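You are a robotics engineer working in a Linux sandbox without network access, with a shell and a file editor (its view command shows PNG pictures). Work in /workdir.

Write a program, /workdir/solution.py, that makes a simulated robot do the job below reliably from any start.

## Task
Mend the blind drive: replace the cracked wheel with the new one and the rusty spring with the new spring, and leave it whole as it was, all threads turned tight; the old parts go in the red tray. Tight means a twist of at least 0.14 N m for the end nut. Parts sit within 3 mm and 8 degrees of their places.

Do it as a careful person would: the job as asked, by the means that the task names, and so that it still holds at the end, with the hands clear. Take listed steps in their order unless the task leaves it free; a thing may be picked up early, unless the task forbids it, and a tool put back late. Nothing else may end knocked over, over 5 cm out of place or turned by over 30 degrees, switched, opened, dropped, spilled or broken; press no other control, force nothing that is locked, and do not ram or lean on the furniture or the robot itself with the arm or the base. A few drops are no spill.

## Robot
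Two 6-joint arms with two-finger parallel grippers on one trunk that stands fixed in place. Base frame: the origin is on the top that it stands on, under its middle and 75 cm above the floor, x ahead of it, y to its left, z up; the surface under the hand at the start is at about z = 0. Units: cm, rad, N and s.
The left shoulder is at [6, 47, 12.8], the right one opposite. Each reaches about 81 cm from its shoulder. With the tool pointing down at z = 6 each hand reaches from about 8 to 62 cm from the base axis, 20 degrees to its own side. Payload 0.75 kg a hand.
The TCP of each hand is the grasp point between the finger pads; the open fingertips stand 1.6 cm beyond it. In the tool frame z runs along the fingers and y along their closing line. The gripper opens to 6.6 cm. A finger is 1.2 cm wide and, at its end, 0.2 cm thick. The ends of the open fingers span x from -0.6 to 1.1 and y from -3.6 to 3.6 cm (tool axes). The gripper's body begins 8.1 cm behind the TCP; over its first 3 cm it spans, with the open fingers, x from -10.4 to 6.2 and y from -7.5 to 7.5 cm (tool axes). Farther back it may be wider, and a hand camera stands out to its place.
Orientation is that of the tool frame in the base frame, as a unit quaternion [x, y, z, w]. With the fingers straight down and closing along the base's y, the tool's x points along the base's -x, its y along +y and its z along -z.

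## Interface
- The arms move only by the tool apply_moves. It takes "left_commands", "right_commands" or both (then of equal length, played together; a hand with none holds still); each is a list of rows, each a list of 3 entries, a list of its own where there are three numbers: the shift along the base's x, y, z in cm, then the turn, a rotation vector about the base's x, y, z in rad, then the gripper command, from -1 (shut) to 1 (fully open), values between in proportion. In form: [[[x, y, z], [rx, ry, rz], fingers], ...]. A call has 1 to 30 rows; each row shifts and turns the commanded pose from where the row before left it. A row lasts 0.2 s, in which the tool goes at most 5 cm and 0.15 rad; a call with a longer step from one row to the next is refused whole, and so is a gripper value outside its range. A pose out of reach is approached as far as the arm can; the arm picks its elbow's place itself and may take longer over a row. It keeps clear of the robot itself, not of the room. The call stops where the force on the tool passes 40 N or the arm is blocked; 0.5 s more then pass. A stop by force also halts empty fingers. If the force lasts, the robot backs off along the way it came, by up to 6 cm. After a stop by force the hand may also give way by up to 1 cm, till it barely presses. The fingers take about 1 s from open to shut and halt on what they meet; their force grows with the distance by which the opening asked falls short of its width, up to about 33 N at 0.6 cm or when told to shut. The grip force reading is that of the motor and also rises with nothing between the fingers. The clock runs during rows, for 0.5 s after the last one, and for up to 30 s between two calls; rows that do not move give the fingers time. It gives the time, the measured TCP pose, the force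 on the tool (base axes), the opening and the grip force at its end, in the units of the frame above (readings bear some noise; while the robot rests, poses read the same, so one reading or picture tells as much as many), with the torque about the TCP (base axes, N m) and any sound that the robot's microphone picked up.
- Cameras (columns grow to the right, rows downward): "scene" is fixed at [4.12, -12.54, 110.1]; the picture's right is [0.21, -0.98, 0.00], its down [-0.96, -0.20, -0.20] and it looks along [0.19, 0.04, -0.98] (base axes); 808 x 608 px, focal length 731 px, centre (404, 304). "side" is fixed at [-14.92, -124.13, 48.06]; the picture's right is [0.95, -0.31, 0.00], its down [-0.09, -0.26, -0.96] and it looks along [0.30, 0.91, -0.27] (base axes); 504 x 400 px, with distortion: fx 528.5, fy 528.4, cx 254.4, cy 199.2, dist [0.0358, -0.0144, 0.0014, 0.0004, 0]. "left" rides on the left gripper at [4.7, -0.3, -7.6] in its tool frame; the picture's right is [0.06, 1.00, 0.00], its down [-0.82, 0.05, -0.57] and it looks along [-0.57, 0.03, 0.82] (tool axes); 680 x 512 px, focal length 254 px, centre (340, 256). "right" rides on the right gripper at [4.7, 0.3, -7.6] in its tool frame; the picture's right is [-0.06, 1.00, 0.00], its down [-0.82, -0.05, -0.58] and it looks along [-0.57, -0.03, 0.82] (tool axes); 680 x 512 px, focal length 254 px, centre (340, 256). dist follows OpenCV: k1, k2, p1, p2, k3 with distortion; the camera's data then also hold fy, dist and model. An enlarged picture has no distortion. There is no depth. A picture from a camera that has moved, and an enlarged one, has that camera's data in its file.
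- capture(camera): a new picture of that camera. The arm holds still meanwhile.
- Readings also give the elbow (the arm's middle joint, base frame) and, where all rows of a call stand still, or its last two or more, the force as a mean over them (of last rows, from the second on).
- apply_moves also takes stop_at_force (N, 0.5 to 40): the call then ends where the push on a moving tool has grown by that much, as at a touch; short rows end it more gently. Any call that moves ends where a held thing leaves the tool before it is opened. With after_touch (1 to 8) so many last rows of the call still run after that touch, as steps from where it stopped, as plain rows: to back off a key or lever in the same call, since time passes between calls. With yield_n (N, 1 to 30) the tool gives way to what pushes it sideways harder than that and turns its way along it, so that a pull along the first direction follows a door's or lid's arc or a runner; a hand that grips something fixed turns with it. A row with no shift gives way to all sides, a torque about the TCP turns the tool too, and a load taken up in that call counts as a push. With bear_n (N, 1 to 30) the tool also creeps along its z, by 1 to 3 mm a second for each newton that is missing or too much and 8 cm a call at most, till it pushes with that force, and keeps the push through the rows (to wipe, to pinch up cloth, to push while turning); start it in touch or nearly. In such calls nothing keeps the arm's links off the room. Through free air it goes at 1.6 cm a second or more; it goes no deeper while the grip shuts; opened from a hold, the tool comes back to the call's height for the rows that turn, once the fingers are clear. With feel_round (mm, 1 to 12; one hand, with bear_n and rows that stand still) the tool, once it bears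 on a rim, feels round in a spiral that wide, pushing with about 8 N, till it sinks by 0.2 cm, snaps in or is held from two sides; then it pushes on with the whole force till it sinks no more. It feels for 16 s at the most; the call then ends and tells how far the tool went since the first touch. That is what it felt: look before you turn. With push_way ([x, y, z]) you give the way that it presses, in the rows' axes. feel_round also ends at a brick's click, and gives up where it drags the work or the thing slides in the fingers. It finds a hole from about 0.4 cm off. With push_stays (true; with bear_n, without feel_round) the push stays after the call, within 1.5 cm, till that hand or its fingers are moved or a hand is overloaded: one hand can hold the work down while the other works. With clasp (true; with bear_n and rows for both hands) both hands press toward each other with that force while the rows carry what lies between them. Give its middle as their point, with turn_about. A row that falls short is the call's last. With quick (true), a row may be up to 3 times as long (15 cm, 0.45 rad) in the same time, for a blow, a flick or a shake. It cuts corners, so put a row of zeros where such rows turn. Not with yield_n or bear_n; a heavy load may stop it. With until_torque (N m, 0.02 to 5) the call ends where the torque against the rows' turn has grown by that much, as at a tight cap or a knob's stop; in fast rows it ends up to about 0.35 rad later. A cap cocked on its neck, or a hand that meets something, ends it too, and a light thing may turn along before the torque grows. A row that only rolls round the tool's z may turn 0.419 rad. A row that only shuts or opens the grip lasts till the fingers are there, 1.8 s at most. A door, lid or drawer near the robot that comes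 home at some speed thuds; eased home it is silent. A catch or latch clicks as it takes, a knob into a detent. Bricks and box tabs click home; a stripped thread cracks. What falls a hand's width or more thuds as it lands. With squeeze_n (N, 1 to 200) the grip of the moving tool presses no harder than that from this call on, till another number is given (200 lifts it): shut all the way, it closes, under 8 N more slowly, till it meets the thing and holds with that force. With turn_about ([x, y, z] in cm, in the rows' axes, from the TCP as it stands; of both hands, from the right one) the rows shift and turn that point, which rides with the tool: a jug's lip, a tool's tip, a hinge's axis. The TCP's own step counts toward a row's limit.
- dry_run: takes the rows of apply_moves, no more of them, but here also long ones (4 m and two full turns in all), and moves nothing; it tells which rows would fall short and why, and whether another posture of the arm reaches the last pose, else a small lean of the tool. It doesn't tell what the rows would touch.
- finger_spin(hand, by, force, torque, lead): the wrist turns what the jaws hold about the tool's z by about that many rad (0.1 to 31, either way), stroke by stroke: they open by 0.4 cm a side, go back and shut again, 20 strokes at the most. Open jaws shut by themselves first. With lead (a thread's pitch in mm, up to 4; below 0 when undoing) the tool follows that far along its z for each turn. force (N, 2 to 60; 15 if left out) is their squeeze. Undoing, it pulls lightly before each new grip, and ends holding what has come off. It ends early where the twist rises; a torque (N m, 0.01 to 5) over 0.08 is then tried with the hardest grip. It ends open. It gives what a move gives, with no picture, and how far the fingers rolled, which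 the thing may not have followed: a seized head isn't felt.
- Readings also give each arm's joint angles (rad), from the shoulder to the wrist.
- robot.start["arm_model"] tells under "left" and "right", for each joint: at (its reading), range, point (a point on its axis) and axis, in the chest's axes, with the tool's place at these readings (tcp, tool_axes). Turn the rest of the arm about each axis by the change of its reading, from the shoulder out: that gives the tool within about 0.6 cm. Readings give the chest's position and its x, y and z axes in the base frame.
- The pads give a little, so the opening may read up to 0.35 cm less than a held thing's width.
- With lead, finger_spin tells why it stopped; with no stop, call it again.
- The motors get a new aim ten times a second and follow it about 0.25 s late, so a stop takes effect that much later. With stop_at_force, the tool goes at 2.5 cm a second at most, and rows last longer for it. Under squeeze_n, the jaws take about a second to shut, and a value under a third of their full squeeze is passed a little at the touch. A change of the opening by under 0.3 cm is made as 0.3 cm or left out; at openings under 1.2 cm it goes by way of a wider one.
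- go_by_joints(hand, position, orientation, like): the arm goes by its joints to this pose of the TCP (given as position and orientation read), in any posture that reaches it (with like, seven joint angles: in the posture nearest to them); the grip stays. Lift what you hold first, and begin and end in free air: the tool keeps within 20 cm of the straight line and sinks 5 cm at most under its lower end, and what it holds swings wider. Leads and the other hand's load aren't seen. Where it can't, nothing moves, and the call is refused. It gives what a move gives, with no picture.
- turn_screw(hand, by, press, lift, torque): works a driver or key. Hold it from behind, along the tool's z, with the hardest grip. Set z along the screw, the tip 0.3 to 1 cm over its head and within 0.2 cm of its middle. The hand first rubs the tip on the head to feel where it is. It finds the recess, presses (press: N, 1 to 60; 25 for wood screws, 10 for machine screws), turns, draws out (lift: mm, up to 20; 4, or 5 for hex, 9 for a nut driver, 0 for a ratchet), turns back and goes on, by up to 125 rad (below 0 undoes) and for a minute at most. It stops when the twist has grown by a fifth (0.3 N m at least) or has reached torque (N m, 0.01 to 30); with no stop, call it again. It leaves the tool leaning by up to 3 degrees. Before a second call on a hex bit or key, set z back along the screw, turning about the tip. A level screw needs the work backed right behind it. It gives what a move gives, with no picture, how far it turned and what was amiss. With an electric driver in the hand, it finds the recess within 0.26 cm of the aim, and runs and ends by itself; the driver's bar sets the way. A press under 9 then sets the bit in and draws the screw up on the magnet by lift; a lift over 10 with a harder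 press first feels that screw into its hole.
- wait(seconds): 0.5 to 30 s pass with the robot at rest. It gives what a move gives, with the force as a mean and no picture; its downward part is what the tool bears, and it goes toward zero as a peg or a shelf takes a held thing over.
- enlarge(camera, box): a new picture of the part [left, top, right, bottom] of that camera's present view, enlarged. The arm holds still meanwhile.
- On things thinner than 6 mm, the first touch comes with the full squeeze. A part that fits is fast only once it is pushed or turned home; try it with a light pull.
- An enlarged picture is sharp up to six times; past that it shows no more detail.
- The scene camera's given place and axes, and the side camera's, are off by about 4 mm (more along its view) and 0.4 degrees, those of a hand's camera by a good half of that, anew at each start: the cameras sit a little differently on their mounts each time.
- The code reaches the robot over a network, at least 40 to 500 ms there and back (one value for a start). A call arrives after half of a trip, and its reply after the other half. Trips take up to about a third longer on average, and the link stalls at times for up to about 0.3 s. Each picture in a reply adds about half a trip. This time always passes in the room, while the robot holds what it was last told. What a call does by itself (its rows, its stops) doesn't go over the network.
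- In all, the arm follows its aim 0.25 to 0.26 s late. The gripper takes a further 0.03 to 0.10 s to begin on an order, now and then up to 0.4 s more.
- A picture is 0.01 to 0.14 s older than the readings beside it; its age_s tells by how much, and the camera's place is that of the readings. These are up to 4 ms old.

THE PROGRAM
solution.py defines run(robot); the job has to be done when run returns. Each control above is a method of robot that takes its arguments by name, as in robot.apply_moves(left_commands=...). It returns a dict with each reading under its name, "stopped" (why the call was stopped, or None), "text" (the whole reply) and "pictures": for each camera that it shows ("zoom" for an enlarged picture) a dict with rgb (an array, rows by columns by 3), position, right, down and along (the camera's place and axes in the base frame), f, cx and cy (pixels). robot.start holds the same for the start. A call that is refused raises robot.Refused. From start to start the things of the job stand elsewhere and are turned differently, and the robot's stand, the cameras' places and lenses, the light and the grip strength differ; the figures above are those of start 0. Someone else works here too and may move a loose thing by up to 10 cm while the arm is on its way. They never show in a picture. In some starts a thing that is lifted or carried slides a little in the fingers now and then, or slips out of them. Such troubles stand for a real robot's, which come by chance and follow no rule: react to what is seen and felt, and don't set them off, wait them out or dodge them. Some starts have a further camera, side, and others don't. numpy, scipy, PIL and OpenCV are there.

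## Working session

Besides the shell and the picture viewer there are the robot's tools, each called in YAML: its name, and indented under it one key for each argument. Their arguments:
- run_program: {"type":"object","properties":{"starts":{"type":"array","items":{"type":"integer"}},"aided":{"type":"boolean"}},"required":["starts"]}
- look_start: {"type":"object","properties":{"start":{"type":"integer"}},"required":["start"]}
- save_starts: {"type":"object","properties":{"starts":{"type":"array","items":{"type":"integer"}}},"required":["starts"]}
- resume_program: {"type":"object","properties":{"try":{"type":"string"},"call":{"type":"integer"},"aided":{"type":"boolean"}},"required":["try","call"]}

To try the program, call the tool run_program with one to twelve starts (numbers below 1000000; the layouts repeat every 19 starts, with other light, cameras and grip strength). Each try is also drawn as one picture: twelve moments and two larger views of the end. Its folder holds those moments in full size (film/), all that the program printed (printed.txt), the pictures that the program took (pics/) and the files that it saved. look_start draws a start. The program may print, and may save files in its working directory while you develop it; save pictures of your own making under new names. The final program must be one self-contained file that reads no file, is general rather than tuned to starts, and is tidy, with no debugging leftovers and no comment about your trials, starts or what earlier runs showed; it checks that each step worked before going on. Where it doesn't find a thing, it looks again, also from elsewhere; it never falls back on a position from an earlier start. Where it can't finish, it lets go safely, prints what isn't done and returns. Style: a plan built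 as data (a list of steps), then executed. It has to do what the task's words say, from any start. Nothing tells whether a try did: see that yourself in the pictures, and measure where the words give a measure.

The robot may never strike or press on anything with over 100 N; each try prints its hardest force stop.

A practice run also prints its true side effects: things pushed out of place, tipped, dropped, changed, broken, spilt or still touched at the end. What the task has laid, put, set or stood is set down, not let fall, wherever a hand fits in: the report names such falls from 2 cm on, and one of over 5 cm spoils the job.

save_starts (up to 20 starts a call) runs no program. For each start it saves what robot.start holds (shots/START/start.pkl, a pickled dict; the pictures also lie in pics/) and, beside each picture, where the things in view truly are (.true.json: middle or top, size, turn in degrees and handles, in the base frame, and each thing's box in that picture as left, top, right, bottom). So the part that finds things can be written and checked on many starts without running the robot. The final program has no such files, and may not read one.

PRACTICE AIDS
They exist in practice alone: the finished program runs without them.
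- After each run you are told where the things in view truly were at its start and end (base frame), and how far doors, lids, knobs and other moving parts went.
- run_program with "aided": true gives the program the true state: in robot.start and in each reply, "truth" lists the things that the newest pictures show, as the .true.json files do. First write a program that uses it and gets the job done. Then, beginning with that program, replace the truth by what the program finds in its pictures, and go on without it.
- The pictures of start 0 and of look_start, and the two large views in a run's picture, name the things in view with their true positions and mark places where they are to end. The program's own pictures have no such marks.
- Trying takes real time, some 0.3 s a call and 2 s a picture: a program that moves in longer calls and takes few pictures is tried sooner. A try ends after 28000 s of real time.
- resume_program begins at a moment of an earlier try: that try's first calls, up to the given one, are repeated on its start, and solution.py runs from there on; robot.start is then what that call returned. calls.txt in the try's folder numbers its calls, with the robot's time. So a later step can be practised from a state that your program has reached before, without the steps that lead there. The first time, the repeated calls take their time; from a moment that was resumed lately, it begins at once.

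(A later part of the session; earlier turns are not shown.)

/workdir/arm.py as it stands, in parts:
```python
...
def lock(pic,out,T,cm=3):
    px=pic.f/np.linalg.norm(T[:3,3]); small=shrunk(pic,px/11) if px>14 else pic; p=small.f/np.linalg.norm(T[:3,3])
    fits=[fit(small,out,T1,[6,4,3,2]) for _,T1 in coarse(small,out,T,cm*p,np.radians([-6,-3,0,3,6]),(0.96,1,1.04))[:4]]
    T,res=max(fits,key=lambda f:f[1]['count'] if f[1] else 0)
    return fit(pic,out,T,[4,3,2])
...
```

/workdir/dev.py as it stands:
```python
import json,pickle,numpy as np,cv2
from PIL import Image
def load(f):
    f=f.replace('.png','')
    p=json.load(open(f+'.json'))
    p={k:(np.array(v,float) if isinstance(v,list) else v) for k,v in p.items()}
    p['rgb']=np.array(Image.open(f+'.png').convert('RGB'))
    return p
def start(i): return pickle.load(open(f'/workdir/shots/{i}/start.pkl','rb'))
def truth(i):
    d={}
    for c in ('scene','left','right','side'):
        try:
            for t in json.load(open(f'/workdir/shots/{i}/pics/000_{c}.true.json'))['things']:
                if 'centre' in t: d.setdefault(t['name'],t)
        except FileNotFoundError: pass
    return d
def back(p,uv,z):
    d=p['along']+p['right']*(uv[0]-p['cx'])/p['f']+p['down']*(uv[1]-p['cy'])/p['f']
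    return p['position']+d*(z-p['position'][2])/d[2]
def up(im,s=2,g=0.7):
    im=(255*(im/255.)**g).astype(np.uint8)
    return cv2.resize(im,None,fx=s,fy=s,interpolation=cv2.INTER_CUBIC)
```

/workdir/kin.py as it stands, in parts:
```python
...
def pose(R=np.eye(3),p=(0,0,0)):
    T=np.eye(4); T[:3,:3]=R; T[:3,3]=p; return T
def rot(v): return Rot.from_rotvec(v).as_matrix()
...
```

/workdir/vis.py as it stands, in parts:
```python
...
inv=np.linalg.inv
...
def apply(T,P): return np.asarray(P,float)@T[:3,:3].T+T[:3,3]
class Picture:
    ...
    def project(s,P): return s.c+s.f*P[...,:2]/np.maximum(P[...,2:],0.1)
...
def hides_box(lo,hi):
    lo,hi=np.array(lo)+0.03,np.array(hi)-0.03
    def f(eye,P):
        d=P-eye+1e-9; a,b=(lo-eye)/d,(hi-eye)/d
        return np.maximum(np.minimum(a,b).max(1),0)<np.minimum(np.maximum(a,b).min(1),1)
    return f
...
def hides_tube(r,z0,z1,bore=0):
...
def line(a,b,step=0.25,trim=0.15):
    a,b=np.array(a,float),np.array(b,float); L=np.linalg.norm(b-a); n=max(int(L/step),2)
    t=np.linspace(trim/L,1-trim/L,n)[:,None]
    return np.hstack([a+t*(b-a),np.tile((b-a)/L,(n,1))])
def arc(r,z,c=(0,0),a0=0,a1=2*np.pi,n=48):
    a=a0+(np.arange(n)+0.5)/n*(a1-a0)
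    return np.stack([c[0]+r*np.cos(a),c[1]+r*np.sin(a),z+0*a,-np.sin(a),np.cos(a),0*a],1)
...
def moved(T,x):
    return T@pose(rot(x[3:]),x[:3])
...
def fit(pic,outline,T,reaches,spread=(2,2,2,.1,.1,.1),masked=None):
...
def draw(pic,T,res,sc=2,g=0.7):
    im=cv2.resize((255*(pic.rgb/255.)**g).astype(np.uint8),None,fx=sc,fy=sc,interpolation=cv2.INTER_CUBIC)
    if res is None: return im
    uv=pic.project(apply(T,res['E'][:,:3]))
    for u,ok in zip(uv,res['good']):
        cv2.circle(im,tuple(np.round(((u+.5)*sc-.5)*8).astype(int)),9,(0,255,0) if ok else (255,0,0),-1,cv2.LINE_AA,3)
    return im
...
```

```bash
cd /workdir; d=$(ls -d runs/* | tail -1); cut -c1-190 $d/printed.txt
```

```text
mount left [ 0.393 -0.2   -0.391  0.007  0.005 -0.001] 0.8724489795918368
band [ 4.1 10.7  6.   3.2  1.1  5. ] sag [ -7.   -8.   -8.1   7.2   1.5 -10.4]
  settle 0 [-0.08  0.   -0.04 -0.23  0.    0.11] [ 0.  -4.   7.2  2.8 -6.1  1.8] [ -7.1  -4.  -15.4   4.4   7.5 -12.3]
  settle 1 [ 0.02  0.04 -0.04  0.   -0.11 -0.34] [-0.3 -1.4  3.5 -1.4 -3.4 -6.2] [ -6.7  -2.6 -18.8   5.8  11.   -6. ]
  settle 2 [ 0.02  0.01 -0.02  0.23  0.11  0.  ] [ 0.2  3.3 -4.3 -1.4  5.2  0.2] [ -6.7  -5.9 -14.5   7.2   5.8  -6.3]
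first [37.32 15.51 17.98] [ 0.51  0.62 -0.1   5.54 -1.16 -0.57] 0.95
  settle 0 [-0.19  0.02 -0.36  0.38  0.43 -0.25] [ 2.4  3.2  7.3  0.7 -0.3 -2.1] [ -4.3  -5.8 -15.6   6.2   3.9  -3.3]
  settle 1 [ 0.07 -0.1   0.11  0.04 -0.23  0.13] [ 2.1  2.2 -6.9 -3.7  1.8  4.8] [-6.5 -8.1 -8.7  9.9  2.4 -8.1]
  settle 2 [-0.02 -0.08  0.2  -0.53 -0.24  0.02] [-0.  -5.5  2.1  3.8 -6.  -0.5] [ -6.5  -2.5 -10.8   6.1   8.4  -7.6]
  settle 3 [ 0.03  0.22 -0.15  0.49  0.44 -0.14] [-3.8  4.1 -1.2 -0.7  9.1 -5.4] [-6.5 -6.7 -9.6  6.7 -0.7 -7.6]
from [1, 1, 1, 1, 1, 1] [36.82 15.1  17.95] [ 0.38  0.66 -0.22  5.49 -1.38 -0.98] 0.69
  settle 0 [ 0.12 -0.11  0.34 -0.19 -0.58  0.03] [ 2.1 -1.7 -8.6 -5.   0.5  3.1] [-3.  -3.8 -2.6  8.5  2.5 -6.6]
  settle 1 [-0.13 -0.03 -0.1   0.26  0.33 -0.02] [ 2.3  3.  -1.1  0.6  5.3  2.4] [-5.3 -6.9 -1.5  7.9 -1.1 -9. ]
  settle 2 [ 0.   -0.02 -0.12 -0.19  0.32 -0.13] [-2.6  2.3  1.1  6.7 -1.2 -5.5] [-2.6 -9.2 -1.5  7.2  0.1 -3.6]
  settle 3 [ 0.09  0.03  0.23 -0.18 -0.57  0.37] [ 0.3 -5.8  1.  -5.  -5.1  6.9] [ -2.6  -3.4  -2.5  12.1   5.3 -10.4]
from [-1, -1, -1, -1, -1, -1] [36.88 14.91 18.33] [ 0.33  0.72 -0.28  5.52 -1.15 -0.86] 0.73
  settle 0 [-0.23 -0.02 -0.12  0.49  0.54 -0.48] [ 3.6  4.5 -2.8  0.6 11.3 -4. ] [-5.2 -6.9 -9.2  6.9 -0.3 -2.5]
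  settle 1 [ 0.05 -0.14  0.07 -0.3  -0.12  0.13] [ 0.5  0.9 -3.2  2.2 -3.2  2.3] [-5.7 -7.8 -6.   6.9  2.9 -4.8]
  settle 2 [ 0.02  0.07  0.11  0.04 -0.01  0.12] [-1.2 -1.2 -1.9 -0.7  3.3  1.2] [-5.7 -7.8 -4.2  6.9 -0.5 -6. ]
  settle 3 [ 0.03  0.07 -0.21  0.04 -0.14 -0.22] [-0.8 -0.9  8.4 -1.8 -8.4 -5.2] [ -5.   -6.9 -12.6   6.9   7.9  -0.8]
from [1, -1, 1, -1, 1, -1] [36.82 14.95 17.89] [ 0.33  0.68 -0.25  5.57 -1.34 -0.98] 0.73
  settle 0 [ 0.21 -0.23  0.12 -0.31 -0.04 -0.45] [ -1.3   8.4 -15.7   3.9   3.9  -9.2] [ -3.3 -13.    2.9   6.4  -1.3  -1.4]
  settle 1 [ 0.02  0.08 -0.05  0.15  0.11  0.11] [-1.3  1.   0.3 -0.7  1.9  0.8] [ -1.9 -13.9   2.6   7.1  -3.2  -2.3]
  settle 2 [-0.01  0.11  0.11 -0.3  -0.35  0.14] [-1.4 -8.8  9.5 -0.4 -8.8  0.3] [-0.6 -5.1  2.6  7.1  5.6 -2.3]
  settle 3 [-0.24  0.21 -0.31  0.61  0.57  0.2 ] [ 0.8 -0.2 10.3 -0.9  4.1  4.7] [-0.6 -4.9 -7.7  7.1  1.5 -2.3]
from [-1, 1, -1, 1, -1, 1] [36.55 15.09 17.79] [ 0.32  0.71 -0.24  5.44 -1.68 -0.99] 0.76
  settle 0 [-0.11 -0.03 -0.09  0.28  0.26 -0.2 ] [ 2.4  2.8 -1.4 -0.2  5.4 -0.7] [-3.  -7.7 -6.3  7.3 -3.9 -1.6]
  settle 1 [ 0.11 -0.11  0.03 -0.39 -0.18  0.29] [-1.   0.4 -1.3  2.6 -6.5  3.8] [-1.9 -8.1 -5.   7.3  2.5 -5.4]
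  settle 2 [-0.01  0.11  0.03  0.28  0.15 -0.2 ] [-0.8  1.3 -3.4 -1.5  7.7 -3.8] [-1.1 -9.5 -1.6  8.8 -5.1 -1.6]
  settle 3 [ 0.03 -0.03  0.06 -0.17 -0.06  0.28] [-0.4 -0.5 -1.2  1.2 -1.5  4.5] [-0.7 -9.5 -0.5  8.8 -3.6 -6.1]
(37.3, 15.5, 24) [37.01 14.76 24.3 ] [ 0.1   0.53 -0.31  5.67 -1.8  -0.17] 0.68
  settle 0 [-0.01 -0.03  0.02 -0.41  0.02 -0.28] [-2.  -2.5  3.4  6.1 -4.8 -8.6] [ 1.3 -7.  -3.9  2.7  1.2  2.6]
  settle 1 [ 0.08  0.07 -0.03 -0.05 -0.3   0.19] [-1.1 -2.7  5.  -3.  -6.9  2.2] [ 2.4 -4.2 -8.9  5.7  8.1  0.3]
  settle 2 [-0.19  0.06 -0.1   0.06  0.5   0.26] [-0.4 -0.9  4.9  5.2  2.9  3.5] [  2.8  -3.3 -13.8   0.5   5.2  -3.1]
  settle 3 [ 0.03 -0.02  0.04  0.4  -0.09 -0.17] [ 2.5  3.3 -6.8 -6.5  7.1  1.5] [ 2.8 -6.6 -6.9  7.  -1.9 -4.6]
(37.3, 15.5, 13.5) [37.23 14.95 13.85] [ 0.48  0.7  -0.21  5.3  -0.53 -1.51] 0.75
  settle 0 [-0.06 -0.04 -0.05  1.03  0.04  0.  ] [  7.2   8.4 -11.7 -13.3  15.8  10.5] [ -4.4 -15.1   4.8  20.3 -17.7 -15.1]
  settle 1 [-0.12 -0.21  0.15 -0.26 -0.32 -0.23] [ 5.5 -3.4  0.2 -0.7 -4.1  1.3] [ -9.9 -11.7   4.7  21.  -13.7 -16.5]
  settle 2 [-0.17 -0.09 -0.02 -0.02  0.13 -0.25] [ 3.2 -0.7  1.8  1.9  0.5 -1.5] [-13.1 -10.9   4.7  21.  -14.1 -16.5]
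  settle 3 [ 0.12  0.24 -0.18  0.42  0.33  0.4 ] [-5.2  4.1 -0.3 -1.5  5.4  2.5] [ -7.9 -15.    4.7  22.5 -17.8 -19. ]
(37.3, 15.5, 15, 1.2) [36.94 15.04 15.03] [ 0.56  0.69 -0.26  5.76 -0.28 -1.41] 0.8
  settle 0 [-0.23 -0.27 -0.33 -1.83  0.95 -0.81] [ -8.2  -2.9  18.2  37.9 -22.8 -31.5] [ -2.3 -15.   -2.9 -15.4   2.9  12.5]
  settle 1 [ 0.08  0.44 -0.16  0.29  0.3   0.61] [-8.3 -3.3 10.  -0.1  0.4  2.4] [  6.1 -11.7 -12.9 -15.3   2.5  10.1]
  settle 2 [ 0.12  0.04  0.31  0.16 -0.33  0.07] [ 0.2 -1.5 -8.4 -6.4  7.6  3.1] [  5.9 -10.2  -4.5 -15.2  -3.4   7. ]
  settle 3 [ 0.02 -0.08  0.06 -0.19 -0.25 -0.18] [ 1.2 -1.5  0.5 -0.5 -4.2 -2.3] [  5.9  -8.6  -5.  -14.7   0.8   9.3]
(37.3, 15.5, 15, -1.2) [36.76 14.73 15.32] [ 0.45  0.82 -0.29  4.56 -0.92 -1.2 ] 0.81
  settle 0 [ 0.15  0.1   0.24  0.78 -1.25 -0.01] [  8.6  -2.8  -5.1 -26.9   4.7  13.7] [-2.7 -5.9  0.1  6.6 -1.8 -4.4]
  settle 1 [-0.05  0.06 -0.04  0.08 -0.11 -0.05] [ 1.4 -2.2  4.4 -2.6 -2.2  0.8] [-4.1 -3.7 -4.2  9.2  0.5 -5.2]
  settle 2 [-0.02  0.11 -0.19  0.2   0.35  0.16] [-2.6  2.1  3.7  2.8  0.7 -0.3] [-1.5 -5.8 -8.   6.3  0.5 -5.2]
  settle 3 [ 0.07  0.04  0.2   0.09 -0.57 -0.15] [ 2.5 -3.9 -1.6 -9.2  0.5  1.7] [-4.  -1.8 -6.4 15.5  0.5 -6.2]
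(30, 15.5, 16) [29.62 14.72 16.49] [ 0.67  0.86 -0.22  5.14 -1.44 -1.38] 0.85
  settle 0 [-0.17 -0.02 -0.37 -0.13  0.52  0.2 ] [-0.5 -0.1 12.8  7.6 -7.5  2.1] [ -3.6  -1.7 -19.1   7.9   7.9  -8.3]
  settle 1 [ 0.14 -0.04  0.09  0.1   0.04 -0.35] [ -1.    6.5 -13.4  -0.6   9.1  -6.4] [-3.6 -8.3 -5.7  8.5 -1.1 -1.8]
  settle 2 [ 0.1  -0.01 -0.03 -0.12 -0.16  0.34] [-1.   0.   1.  -0.4 -5.   4.6] [-3.6 -8.3 -6.8  8.5  3.9 -6.5]
  settle 3 [ 0.05  0.03  0.   -0.13 -0.06  0.11] [-1.5 -1.2  2.   1.  -3.   0.1] [-3.6 -8.3 -8.7  8.5  6.8 -6.6]
(42, 15.5, 17) [41.38 14.67 17.22] [ 0.43  0.62 -0.25  5.43 -0.42 -1.01] 0.75
  settle 0 [-0.03  0.04  0.38 -0.19 -0.09 -0.2 ] [-1.4 -5.8 -5.2  1.9  8.2 -4.6] [-2.2 -2.5 -3.5  6.6 -1.4 -2. ]
  settle 1 [ 0.07  0.06 -0.03  0.27 -0.06  0.37] [ 0.1  1.7 -1.6 -4.9  1.3  7.6] [-2.2 -4.2 -1.8 11.5 -2.6 -9.6]
  settle 2 [-0.1  -0.2   0.07 -0.53  0.25 -0.22] [ 0.4 -0.2 -1.6 10.6  0.2 -5.5] [-2.2 -4.2 -0.3  0.9 -2.8 -4.2]
  settle 3 [ 0.03  0.09  0.03  0.16 -0.18  0.26] [-0.1 -2.   1.3 -4.4 -0.7  5.2] [-2.2 -4.2 -0.3  5.3 -2.8 -9.4]
(37.3, 23, 16) [36.9  22.47 16.28] [ 0.29  0.77 -0.34  4.87 -0.71 -1.55] 0.65
  settle 0 [-0.16  0.14 -0.42  0.39  0.08 -0.29] [ 1.9 -3.  18.6 -3.  -9.1 -3.7] [ -4.1  -1.2 -18.9   8.3   6.3  -5.7]
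  settle 1 [-0.1  -0.07 -0.02  0.39  0.33  0.04] [  2.4   7.  -11.1  -0.1  12.8   4. ] [-6.6 -8.2 -7.7  8.4 -6.5 -9.7]
  settle 2 [ 0.05 -0.16 -0.02 -0.29 -0.26 -0.04] [ 1.4  0.9 -0.5 -0.3 -7.1  0.2] [-7.9 -9.1 -7.2  8.7  0.6 -9.9]
  settle 3 [-0.11  0.14 -0.04  0.16  0.31 -0.18] [-1.1 -2.5  5.4  2.7  3.1 -4.2] [ -7.9  -6.6 -12.6   6.   -2.4  -5.7]
(37.3, 8, 16) [36.9   7.37 16.3 ] [ 0.49  0.59 -0.33  5.73 -1.8  -0.66] 0.72
  settle 0 [ 0.43  0.09  0.46 -0.27 -0.68  0.35] [-6.4 -2.8 -9.9 -6.6  1.5  1. ] [-1.5 -3.8 -2.7 12.6 -3.9 -6.6]
  settle 1 [-0.12 -0.01 -0.17 -0.25  0.11  0.09] [ 0.5 -2.3  8.8  3.7 -8.6  2.3] [ -2.   -1.5 -11.6   8.9   4.7  -6.6]
  settle 2 [-0.1   0.18 -0.05  0.32  0.11  0.04] [ 0.1 -2.8  4.7 -2.1  3.8  0.7] [ -2.    1.2 -16.2  11.1   0.8  -7.3]
  settle 3 [ 0.04 -0.12 -0.1   0.08  0.23  0.12] [ 0.1  6.8 -6.2  2.   3.3  1.4] [ -2.   -5.5 -10.    9.1  -2.4  -8.7]
(35, 15.5, 16, 0, (0, -0.25)) [34.55 14.79 16.23] [ 0.67  0.72 -0.15  5.12 -1.52 -0.99] 0.86
  settle 0 [-0.07 -0.23 -0.01 -0.49  0.03 -0.78] [  2.5  -0.6   0.3   4.4  -6.9 -11. ] [ -4.4  -4.9 -10.3   4.7   4.5   2.3]
  settle 1 [ 0.04  0.03  0.02  0.2  -0.04  0.12] [-0.1  2.  -3.7 -2.4  4.1  1.8] [-4.4 -4.9 -6.6  7.1  0.3  0.5]
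  settle 2 [-0.02  0.    0.03  0.09  0.08  0.13] [ 0.1  1.2 -2.8  0.4  3.8  2.1] [-4.5 -6.1 -3.8  7.1 -3.5 -1.6]
(37.3, 13, 16, 0, (0.25, 0)) [36.61 12.28 16.18] [ 0.52  0.57  0.11  5.69 -1.98 -0.42] 0.75
  settle 0 [ 0.14 -0.03  0.13 -0.26 -0.33  0.74] [-1.1 -3.1 -0.6 -3.1 -4.5 12.6] [ -3.4  -3.   -3.2  10.2   1.  -14.2]
  settle 1 [-0.08  0.08 -0.21  0.29  0.3  -0.33] [-0.4  3.2  3.   1.9  1.6 -6.6] [-3.  -6.2 -6.2  8.3 -0.5 -7.6]
  settle 2 [ 0.07  0.05  0.    0.3  -0.24  0.27] [ 1.3  0.8 -1.6 -7.4  2.2  8.4] [ -3.   -7.   -4.6  15.7  -2.7 -16. ]
  settle 3 [-0.11 -0.14  0.26 -0.74  0.07 -0.3 ] [-0.1 -6.5 -0.   9.2 -2.9 -8.2] [-3.  -0.5 -4.6  6.4  0.2 -7.7]
(26, 15.5, 14) [25.37 14.79 14.15] [ 0.7   0.93 -0.33  5.24 -1.87 -1.82] 0.76
  settle 0 [-0.1  -0.03 -0.    0.54 -0.25  0.13] [  7.5   2.1  -3.5 -11.1   5.9  15.3] [-10.4  -2.6  -1.1  17.5  -5.7 -23. ]
  settle 1 [-0.14 -0.07  0.11 -0.5   0.06 -0.21] [ 0.9 -5.6  4.2  7.  -4.9 -6.4] [-11.4   3.   -5.3  10.5  -0.9 -16.6]
  settle 2 [-0.02  0.25 -0.2   0.64  0.31 -0.24] [-2.7  3.7  1.8 -1.8  7.2 -5.5] [ -8.7  -0.7  -7.2  12.3  -8.1 -11.2]
  settle 3 [ 0.13 -0.02  0.05 -0.03 -0.13  0.48] [-1.7  0.6 -2.6 -2.3 -0.2  7.8] [ -7.1  -1.3  -4.6  14.6  -7.9 -18.9]
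(26, 15.5, 8) [25.43 14.55  8.38] [ 0.67  0.95 -0.23  4.9  -1.38 -2.45] 0.74
  settle 0 [ 0.16  0.11 -0.58  0.07  0.22 -0.28] [ -5.1   5.8   9.9   4.1 -12.3 -11.8] [ -1.9  -7.1 -14.4  10.6   4.4  -7.1]
  settle 1 [ 0.1   0.07 -0.2   0.42  0.   -0.16] [-1.3  5.7 -3.4 -2.8  4.7 -3.3] [ -0.6 -12.8 -11.1  13.4  -0.3  -3.7]
  settle 2 [-0.05 -0.17  0.14 -0.37  0.    0.3 ] [ 1.3 -0.8 -3.   2.3 -2.5  6. ] [ -0.6 -12.   -8.   11.1   2.2  -9.7]
  settle 3 [ 0.08  0.03  0.07  0.09 -0.34 -0.03] [ 0.7 -1.3 -0.3 -6.4  0.6  1.6] [ -1.2 -12.   -7.8  17.5   1.6 -11.3]
  settle 0 [ 0.09 -0.04  0.18 -0.37 -0.24 -0.03] [-1.2 -5.7 -0.4 -2.5 -1.3 -0.6] [ -2.    2.9  -0.8  17.4  -4.7 -13.5]
  settle 1 [-0.14  0.08 -0.14  0.3   0.35  0.16] [0.9 2.7 2.2 5.  1.9 1.5] [ -2.    0.1  -0.8  12.4  -6.5 -13.5]
  settle 2 [ 0.09  0.07  0.11 -0.02 -0.58 -0.13] [  2.9  -5.3   1.4 -11.5   0.5   6. ] [ -2.    5.5  -2.3  23.9  -7.  -19.5]
  settle 3 [-0.24  0.04 -0.21  0.3   0.57 -0.07] [ 1.8  5.1  2.4  9.7  0.4 -4.1] [ -3.9   0.4  -4.7  14.1  -7.5 -15.4]
  settle 0 [-0.05 -0.11 -0.18  0.08  0.23 -0.06] [ 1.6  4.9 -1.2  1.8  0.   0.4] [ -8.4  -9.   -7.7   7.3   1.2 -12.3]
  settle 1 [ 0.07  0.02 -0.03  0.31 -0.   -0.16] [ 0.2  3.9 -5.1 -3.9  5.1 -1.7] [ -8.5 -12.9  -2.6  11.2  -1.8 -12.3]
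  settle 2 [ 0.   -0.07  0.24 -0.59 -0.35  0.09] [-0.3 -7.6  3.7  3.2 -7.8  0.2] [ -8.5  -5.3  -6.3   8.1   6.1 -12.3]
  settle 3 [-0.1   0.22 -0.07  0.42  0.24  0.05] [-1.  -2.   4.9 -2.4  5.1  0.7] [ -8.5  -3.3 -11.3  10.5   0.9 -12.3]
back [36.53 14.77 15.16] [ 0.39  0.72 -0.22  5.41 -1.48 -1.24] 0.74
  settle 0 [ 0.17 -0.03  0.11 -0.32 -0.1   0.26] [-3.4  0.5 -4.1  2.9 -1.6  0.4] [ -5.1  -3.8  -7.2   7.6   2.5 -12.7]
  settle 1 [ 0.15  0.15 -0.12  0.13 -0.   -0.21] [-4.2  2.3  0.6 -1.4 -0.7 -7.7] [-0.9 -3.8 -7.8  9.   3.2 -5. ]
  settle 2 [-0.13  0.14 -0.11  0.24  0.57 -0.12] [-2.1  1.3  1.7  4.1  7.5 -4.5] [ 1.3 -5.2 -7.8  4.9 -4.3 -0.5]
  settle 3 [ 0.09 -0.06 -0.02  0.03 -0.55  0.28] [ 2.8 -0.9  1.9 -7.6 -8.3  8.6] [-1.6 -5.2 -9.7 12.5  4.  -9.1]
back2 [37.   14.72 13.7 ] [ 0.41  0.71 -0.25  5.28 -1.   -1.46] 0.68
  settle 0 [-0.05  0.03 -0.08  0.12  0.14  0.02] [0.2 1.1 0.9 0.2 1.2 0.6] [-1.6 -7.5 -8.3  8.8  6.4 -7. ]
  settle 1 [ 0.   -0.   -0.06  0.01 -0.09  0.03] [ 0.6  0.   1.8 -1.2 -3.   1.2] [-1.6 -7.6 -8.3  8.8  9.4 -7. ]
  settle 2 [-0.17  0.1  -0.01  0.11  0.47 -0.22] [-1.  -1.   1.8  4.7  7.1 -5.7] [ -1.6  -7.6 -10.1   4.1   2.3  -1.3]
  settle 3 [ 0.09  0.03  0.06  0.01 -0.31  0.04] [-0.1 -1.5 -0.  -4.1 -2.4  1.6] [ -1.6  -6.1 -10.1   8.3   4.7  -2.9]
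at nut [36.98 14.82 11.41] [ 0.38  0.7  -0.22  5.3  -1.19 -1.64] 0.73
time_s: 129.8
left_position: [37.06, 14.82, 11.42]
left_orientation: [-0.012, 0.999, -0.045, -0.005]
left_wrist_force: [-3.9, 4.0, -1.8]
left_mean force: [-3.41, 3.62, -0.59]
left_wrist_torque: [-0.06, -0.05, -0.03]
left_opening: 3.99
left_gripper_force: 0.2
left_joint angles: [0.771, 0.307, 0.0, 1.543, 0.075, 1.237, 0.773]
left_elbow: [16.61, 36.72, 39.61]
right_position: [39.44, -46.95, 20.27]
right_orientation: [-0.003, 1.0, 0.002, -0.01]
right_wrist_force: [-0.2, 0.3, -0.2]
right_mean force: [0.05, -0.17, 0.12]
right_wrist_torque: [0.0, 0.04, 0.0]
right_opening: 6.6
right_gripper_force: 0.2
right_joint angles: [0.0, -0.065, 0.0, 1.733, 0.003, 1.494, -0.007]
right_elbow: [10.01, -46.98, 43.1]
left joints allow a turn about the tool's z of: [3.84, -2.269]
chest position: [0.0, -0.01, 12.8]
chest axes: [[1.0, 0.0, 0.0], [0.0, 1.0, 0.0], [0.0, 0.0, 1.0]]
narrow [37.06 14.82 11.42] [ 0.31  0.7  -0.19  5.48 -1.84 -1.58] 0.63
time_s: 197.1
left_position: [37.24, 14.38, 10.69]
left_orientation: [0.816, -0.576, 0.016, 0.04]
left_wrist_force: [2.3, -0.6, 0.9]
left_mean force: [1.37, -1.16, 0.24]
left_wrist_torque: [0.01, 0.03, -0.04]
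left_opening: 6.57
left_gripper_force: 0.1
left_joint angles: [0.775, 0.335, 0.0, 1.525, 0.079, 1.236, 2.662]
left_elbow: [17.12, 36.21, 39.19]
right_position: [39.44, -46.95, 20.27]
right_orientation: [-0.003, 1.0, 0.002, -0.01]
right_wrist_force: [-0.3, 0.4, 0.9]
right_mean force: [-0.09, 0.17, -0.1]
right_wrist_torque: [0.03, -0.03, 0.01]
right_opening: 6.6
right_gripper_force: 0.0
right_joint angles: [-0.002, -0.065, 0.0, 1.733, 0.003, 1.494, -0.007]
right_elbow: [10.01, -46.98, 43.1]
chest position: [0.0, -0.01, 12.8]
chest axes: [[1.0, 0.0, 0.0], [0.0, 1.0, 0.0], [0.0, 0.0, 1.0]]
fingers rolled: -2.967
strokes: 4
spun [37.24 14.38 10.69] [ 0.23  0.99 -0.23  5.51  0.32 -1.91] 0.72
```

```bash
cd /workdir; head -5 runs/004_start0/calls.txt; python3 - <<'E'
import pickle,glob,numpy as np
from PIL import Image
from dev import up
fs=sorted(glob.glob('runs/004_start0/v*.pkl')); print(len(fs))
ims=[pickle.load(open(fs[k],'rb'))['pic']['rgb'] for k in (6,7,16,17,18,19,20,23,25)]
Image.fromarray(np.vstack([np.hstack([up(i,1,.75) for i in ims[k:k+3]]) for k in (0,3,6)])).save('tmp/a.png')
E
```

```text
1 2.5 s apply_moves
2 3.6 s apply_moves
3 4.9 s apply_moves
4 5.9 s apply_moves
5 7.0 s apply_moves
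26
```

View /workdir/tmp/a.png

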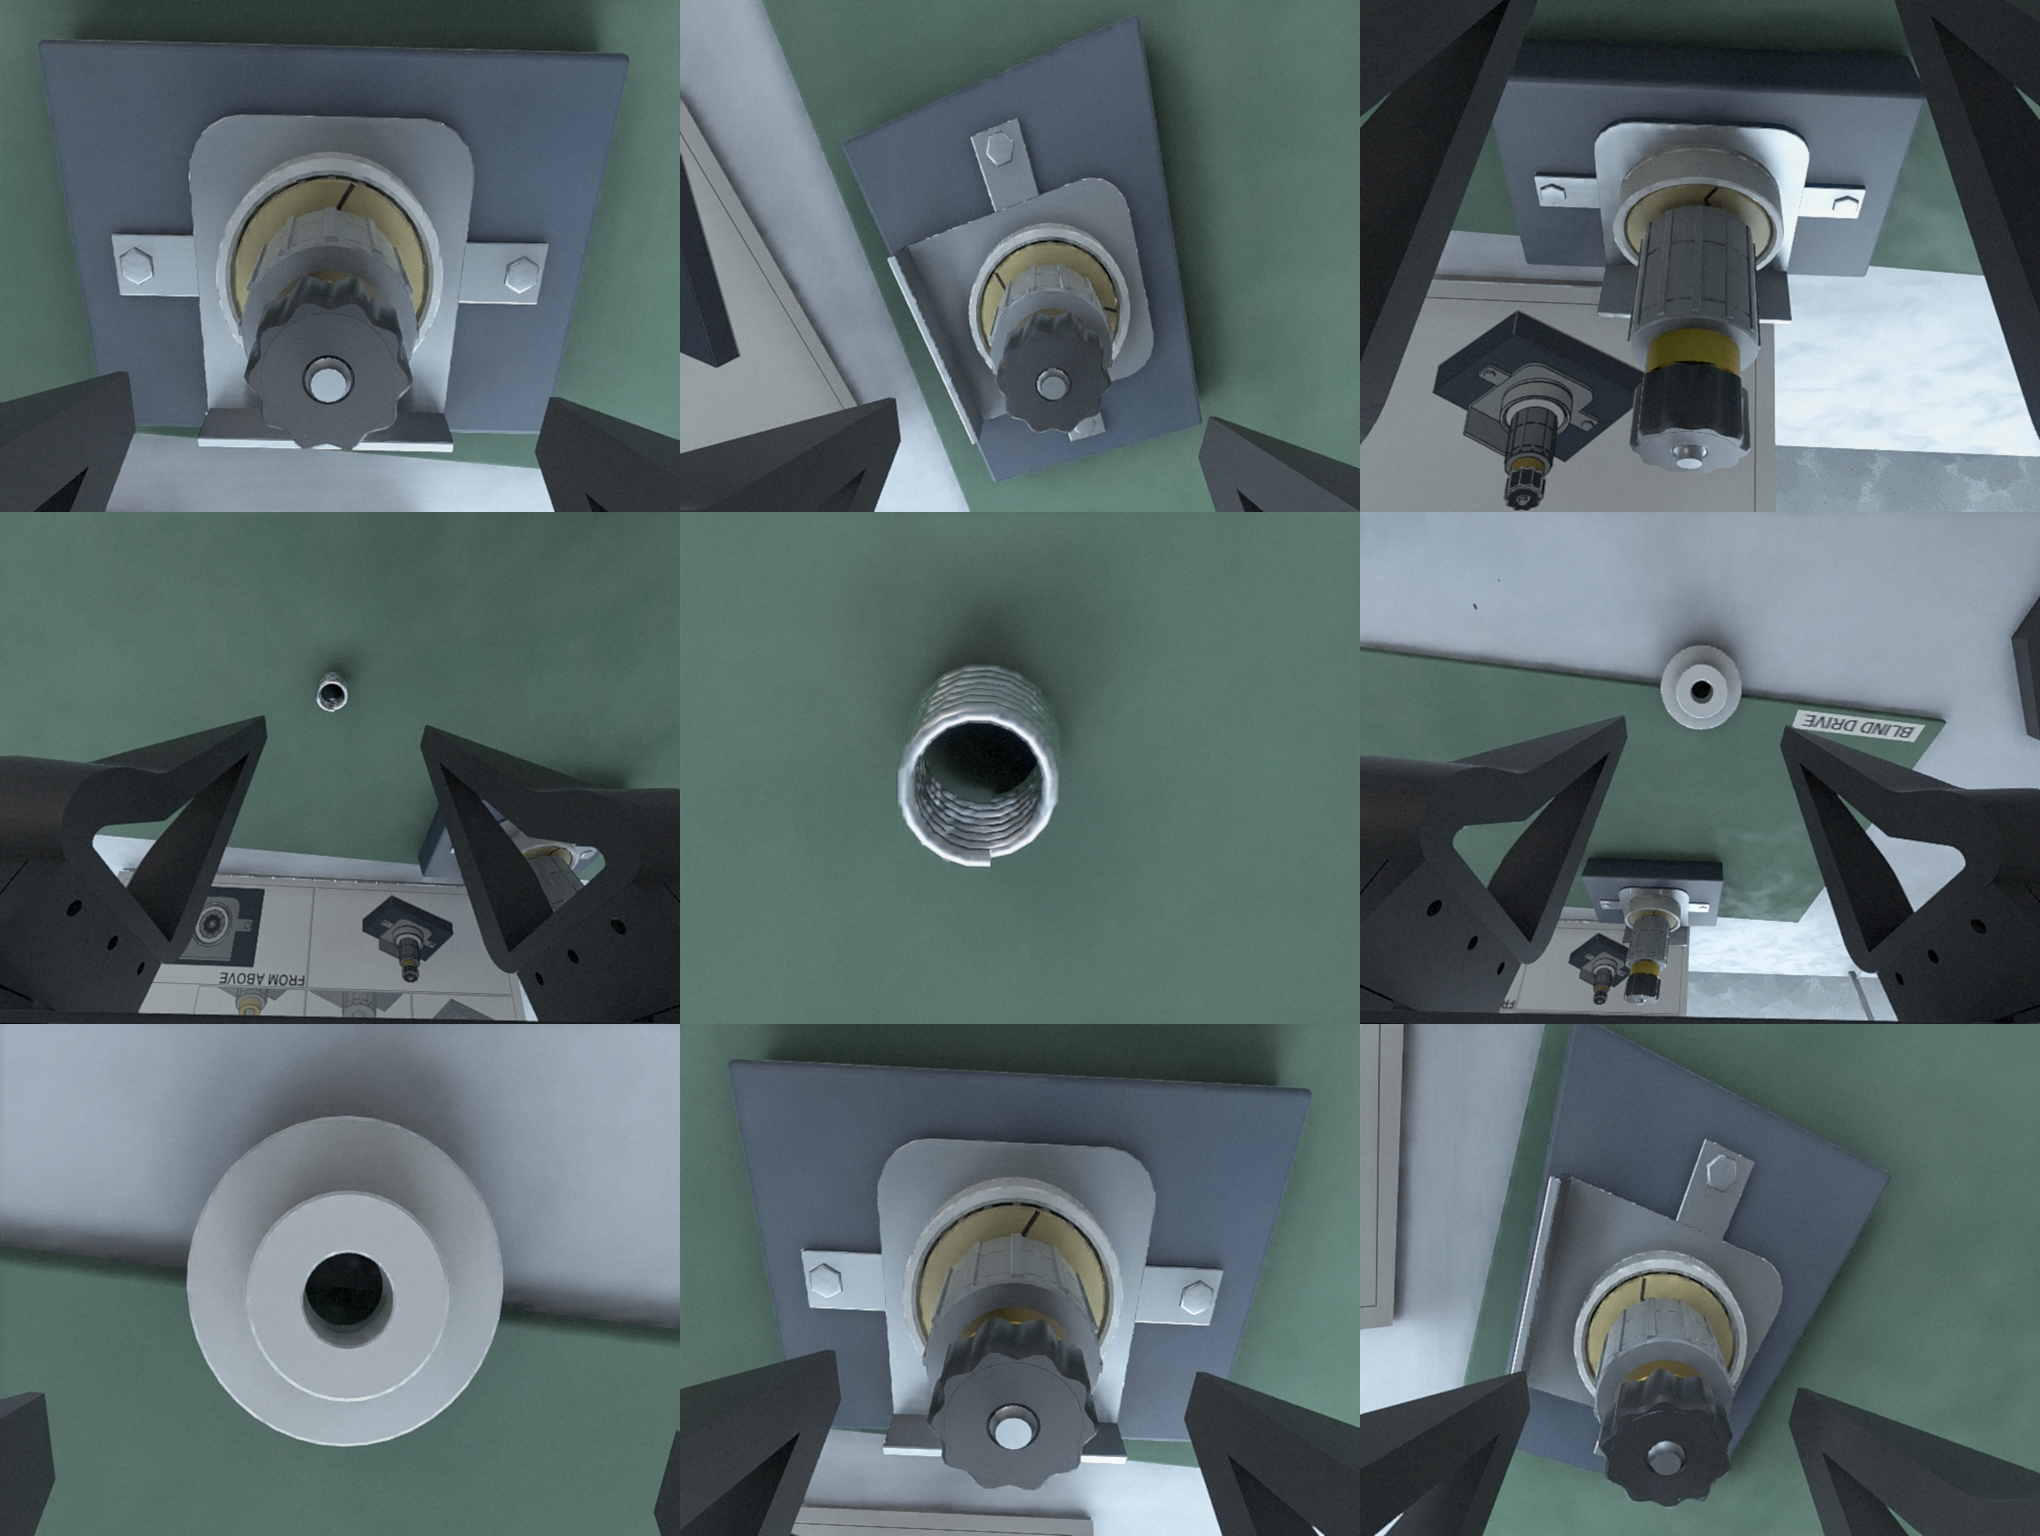

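```bash
cd /workdir; cat > tmp/t4.py <<'E'
import sys; sys.path.insert(0,'/workdir')
from dev import *; from arm import *
import glob
from scipy.optimize import least_squares
np.set_printoptions(suppress=True,linewidth=200)
P=dict(bx=7.,by=5.,bz=2.2,rb=0.15,px=3.6,pf=3.6,pz=2.5,cr=1.4,y0=4.2,y1=4.4,flz=4.5,tx=5.8,ty=0.8,tz=2.5,sr=0.28,sz=10.3,gr=2.85,gi=2.55,gz=4.0,fr=1.0,bo=5.2,br=.45,boz=2.7,wr=2.4,wz=3.9)
def groups(p,eye):
    g={}
    for ax,half,oth in ((0,p['bx'],4.6),(1,p['by'],6.6)):
        for s in (-1,1):
            out=s*eye[ax]-half>0
            c=np.array([half-p['rb'],p['rb'] if out else p['bz']-p['rb']]); d=np.array([s*eye[ax],eye[2]])-c; d/=np.linalg.norm(d)
            e=c+p['rb']*np.array([d[1],-d[0]])
            f=lambda t:((s*e[0],t,e[1]) if ax==0 else (t,s*e[0],e[1]))
            g[('foot' if out else 'top')+'xy'[ax]+str(s)]=line(f(-oth),f(oth),0.4)
    for sx in (-1,1):
        g['plate a%d'%sx]=line((sx*p['px'],-2.2,p['pz']),(sx*p['px'],-0.9,p['pz']),0.15)
        g['plate b%d'%sx]=line((sx*p['px'],0.9,p['pz']),(sx*p['px'],4.11,p['pz']),0.2)
        a0=-np.pi/2 if sx>0 else -np.pi
        g['corner%d'%sx]=arc(p['cr'],p['pz'],(sx*(p['px']-p['cr']),p['cr']-p['pf']),a0,a0+np.pi/2,10)
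        g['tab end%d'%sx]=line((sx*p['tx'],-.8,p['tz']),(sx*p['tx'],.8,p['tz']),0.12)
        for sy in (-1,1): g['tab%d%d'%(sx,sy)]=line((sx*3.7,sy*p['ty'],p['tz']),(sx*5.72,sy*p['ty'],p['tz']),0.15)
        g['flange end%d'%sx]=line((sx*p['px'],p['y0'],2.6),(sx*p['px'],p['y0'],4.5),0.2)
    g['front']=line((-2.2,-p['pf'],p['pz']),(2.21,-p['pf'],p['pz']),0.2)
    g['flange0']=line((-3.6,p['y0'],p['flz']),(3.6,p['y0'],p['flz']))
    g['flange1']=line((-3.6,p['y1'],p['flz']),(3.6,p['y1'],p['flz']))
    g['stud']=arc(p['sr'],p['sz'],n=20)
    g['guard']=arc(p['gr'],p['gz']); g['guard in']=arc(p['gi'],p['gz']); g['wheel']=arc(p['wr'],p['wz'])
    return g
solids=[hides_box((-3.6,4.2,2.2),(3.6,4.4,4.4)),hides_tube(2.75,2.5,3.9,2.65),hides_tube(1.85,4,7.7),hides_tube(1.5,7.7,10.1)]
def mk(p):
    def out(eye):
        E=np.vstack(list(groups(p,eye).values())); i=np.nonzero(~np.any([f(eye,E[:,:3]) for f in solids],0))[0]
        return E[i],i
    return out
B=pose(rot([0,0,np.radians(-89)]),[37.3,15.5,0.6])
V=[]
for f in sorted(glob.glob('runs/004_start0/v*.pkl')):
    d=pickle.load(open(f,'rb'))
    if d['tag'] in('spring','wheel') or d['box'] is None: continue
    pic=Picture(d['pic']); tr=pose(rot(np.radians([5.4,-1.2,-1.2]))@d['read'][:3,:3],d['read'][:3,3]+[.4,.7,-.2])
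    V.append([pic,lock(pic,mk(P),d['mount']@inv(tr)@B,1.5)[0],d])
for f in ['005_zoom','008_zoom']:
    pic=Picture(load('runs/002_start0/pics/'+f)); V.append([pic,lock(pic,mk(P),inv(pic.told)@B,3)[0],None])
keys=[k for k in P if k not in('bx','fr','bo','br','boz')]
for it in range(6):
    R=[]
    for v in V:
        v[1],res=fit(v[0],mk(P),v[1],[6,4,3] if it<4 else [3,2]); R.append(res)
    def resid(x):
        p=dict(P,**dict(zip(keys,x))); o=[]
        for k,(v,res) in enumerate(zip(V,R)):
            T=moved(v[1],x[len(keys)+6*k:len(keys)+6*k+6]); E=np.vstack(list(groups(p,inv(v[1])[:3,3]).values()))
            g=(res['s']>1.5)&(abs(res['r'])<(4 if it<4 else 1.5)); o.append(((v[0].project(apply(T,E[res['ids'][g],:3]))-res['uv'][g])*res['n'][g]).sum(1))
        o.append((x[:len(keys)]-[P[k] for k in keys])*3); o.append([(p['sz']-10.3)*100])
        return np.concatenate(o)
    x=np.r_[[P[k] for k in keys],np.zeros(6*len(V))]
    import scipy.sparse as sp
    sol=least_squares(resid,x,loss='soft_l1',f_scale=.5,max_nfev=4); x=sol.x
    P.update(zip(keys,x))
    for k,v in enumerate(V): v[1]=moved(v[1],x[len(keys)+6*k:len(keys)+6*k+6])
    print({k:round(float(v),3) for k,v in P.items()}); print(np.round([r['support'] for r in R],2),np.mean([r['rms'] for r in R]),flush=True)
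pickle.dump((P,[(v[1],v[2] and {k:x for k,x in v[2].items() if k!='pic'}) for v in V]),open('tmp/ba.pkl','wb'))
st={}
for v,res in zip(V,R):
    g=groups(P,inv(v[1])[:3,3]); nm=np.concatenate([[k]*len(e) for k,e in g.items()])[res['ids']]
    for k in set(nm): st.setdefault(k,[]).append((np.median(res['r'][nm==k]),res['good'][nm==k].mean(),np.median(res['s'][nm==k])))
for k in sorted(st): a=np.array(st[k]); print(k,len(a),'res %.2f sd %.2f good %.2f str %.1f'%(a[:,0].mean(),a[:,0].std(),a[:,1].mean(),np.median(a[:,2])))
ims=[draw(V[k][0],V[k][1],R[k],1) for k in (5,6,9,14,18,20)]
Image.fromarray(np.vstack([np.hstack(ims[k:k+3]) for k in (0,3)])).save('tmp/a.png')
E
time python3 tmp/t4.py
```

```text
{'bx': 7.0, 'by': 5.0, 'bz': 2.2, 'rb': 0.15, 'px': 3.6, 'pf': 3.6, 'pz': 2.5, 'cr': 1.4, 'y0': 4.2, 'y1': 4.4, 'flz': 4.5, 'tx': 5.8, 'ty': 0.8, 'tz': 2.5, 'sr': 0.28, 'sz': 10.3, 'gr': 2.85, 'gi': 2.55, 'gz': 4.0, 'fr': 1.0, 'bo': 5.2, 'br': 0.45, 'boz': 2.7, 'wr': 2.4, 'wz': 3.9}
[0.77 0.77 0.78 0.78 0.78 0.79 0.83 0.84 0.87 0.79 0.76 0.76 0.87 0.79 0.85 0.8  0.76 0.79 0.78 0.76 0.74 0.81 0.73] 0.4280549474863372
{'bx': 7.0, 'by': 5.0, 'bz': 2.2, 'rb': 0.15, 'px': 3.6, 'pf': 3.6, 'pz': 2.5, 'cr': 1.4, 'y0': 4.2, 'y1': 4.4, 'flz': 4.5, 'tx': 5.8, 'ty': 0.8, 'tz': 2.5, 'sr': 0.28, 'sz': 10.3, 'gr': 2.85, 'gi': 2.55, 'gz': 4.0, 'fr': 1.0, 'bo': 5.2, 'br': 0.45, 'boz': 2.7, 'wr': 2.4, 'wz': 3.9}
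[0.77 0.77 0.78 0.78 0.78 0.79 0.83 0.84 0.87 0.78 0.75 0.76 0.87 0.79 0.85 0.8  0.76 0.79 0.78 0.76 0.74 0.81 0.73] 0.42782235767867727
{'bx': 7.0, 'by': 5.0, 'bz': 2.2, 'rb': 0.15, 'px': 3.6, 'pf': 3.6, 'pz': 2.5, 'cr': 1.4, 'y0': 4.2, 'y1': 4.4, 'flz': 4.5, 'tx': 5.8, 'ty': 0.8, 'tz': 2.5, 'sr': 0.28, 'sz': 10.3, 'gr': 2.85, 'gi': 2.55, 'gz': 4.0, 'fr': 1.0, 'bo': 5.2, 'br': 0.45, 'boz': 2.7, 'wr': 2.4, 'wz': 3.9}
[0.77 0.77 0.78 0.78 0.78 0.79 0.83 0.84 0.87 0.78 0.76 0.76 0.87 0.79 0.85 0.8  0.76 0.79 0.78 0.76 0.74 0.81 0.73] 0.42763694920238926
{'bx': 7.0, 'by': 5.0, 'bz': 2.2, 'rb': 0.15, 'px': 3.6, 'pf': 3.6, 'pz': 2.5, 'cr': 1.4, 'y0': 4.2, 'y1': 4.4, 'flz': 4.5, 'tx': 5.8, 'ty': 0.8, 'tz': 2.5, 'sr': 0.28, 'sz': 10.3, 'gr': 2.85, 'gi': 2.55, 'gz': 4.0, 'fr': 1.0, 'bo': 5.2, 'br': 0.45, 'boz': 2.7, 'wr': 2.4, 'wz': 3.9}
[0.77 0.77 0.78 0.78 0.78 0.79 0.83 0.84 0.87 0.78 0.76 0.76 0.87 0.79 0.85 0.8  0.76 0.79 0.78 0.76 0.74 0.81 0.73] 0.4280358125549425
{'bx': 7.0, 'by': 5.005, 'bz': 2.185, 'rb': 0.305, 'px': 3.582, 'pf': 3.591, 'pz': 2.452, 'cr': 1.445, 'y0': 4.168, 'y1': 4.384, 'flz': 4.427, 'tx': 5.766, 'ty': 0.794, 'tz': 2.411, 'sr': 0.288, 'sz': 10.28, 'gr': 2.838, 'gi': 2.528, 'gz': 3.92, 'fr': 1.0, 'bo': 5.2, 'br': 0.45, 'boz': 2.7, 'wr': 2.394, 'wz': 3.796}
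[0.77 0.76 0.79 0.78 0.77 0.79 0.81 0.84 0.86 0.79 0.75 0.76 0.87 0.79 0.84 0.8  0.76 0.79 0.78 0.75 0.74 0.81 0.71] 0.42357574994141994
{'bx': 7.0, 'by': 5.007, 'bz': 2.187, 'rb': 0.303, 'px': 3.582, 'pf': 3.59, 'pz': 2.452, 'cr': 1.445, 'y0': 4.153, 'y1': 4.388, 'flz': 4.422, 'tx': 5.767, 'ty': 0.794, 'tz': 2.413, 'sr': 0.298, 'sz': 10.278, 'gr': 2.838, 'gi': 2.512, 'gz': 3.921, 'fr': 1.0, 'bo': 5.2, 'br': 0.45, 'boz': 2.7, 'wr': 2.395, 'wz': 3.795}
[0.83 0.84 0.83 0.83 0.82 0.83 0.83 0.89 0.91 0.81 0.81 0.83 0.91 0.85 0.87 0.87 0.84 0.83 0.85 0.78 0.76 0.89 0.77] 0.3448897079154227
corner-1 22 res -0.13 sd 0.11 good 0.99 str 15.4
corner1 23 res 0.00 sd 0.17 good 0.99 str 19.3
flange end-1 22 res -0.55 sd 0.38 good 0.79 str 14.2
flange end1 22 res -0.16 sd 0.57 good 0.67 str 7.2
flange0 23 res 1.08 sd 0.88 good 0.24 str 28.6
flange1 23 res -0.09 sd 0.14 good 0.94 str 30.8
footx-1 1 res 0.13 sd 0.00 good 1.00 str 8.3
footx1 3 res -0.04 sd 0.24 good 0.98 str 8.0
footy-1 10 res 0.29 sd 0.27 good 0.86 str 4.2
front 23 res -0.05 sd 0.09 good 1.00 str 21.6
guard 23 res 0.01 sd 0.08 good 0.89 str 10.1
guard in 23 res -1.18 sd 0.42 good 0.27 str 22.2
plate a-1 22 res -0.02 sd 0.13 good 1.00 str 18.2
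plate a1 23 res -0.02 sd 0.17 good 0.99 str 18.4
plate b-1 20 res 0.08 sd 0.11 good 1.00 str 24.4
plate b1 22 res -0.06 sd 0.15 good 0.98 str 26.5
stud 23 res 0.58 sd 0.24 good 0.70 str 30.7
tab end-1 22 res -0.01 sd 0.22 good 1.00 str 18.0
tab end1 23 res 0.07 sd 0.09 good 1.00 str 23.2
tab-1-1 22 res 0.05 sd 0.34 good 0.95 str 27.3
tab-11 22 res 0.17 sd 0.23 good 0.96 str 33.7
tab1-1 23 res -0.05 sd 0.14 good 1.00 str 30.3
tab11 23 res -0.07 sd 0.15 good 1.00 str 35.0
topx-1 22 res 0.06 sd 0.29 good 0.93 str 4.6
topx1 20 res 0.06 sd 0.18 good 0.92 str 4.3
topy-1 13 res 0.09 sd 0.15 good 0.96 str 10.8
topy1 23 res -0.12 sd 0.20 good 0.91 str 10.1
wheel 23 res 0.08 sd 0.22 good 0.92 str 20.1
real	0m22.416s
user	0m24.138s
sys	0m0.307s
```

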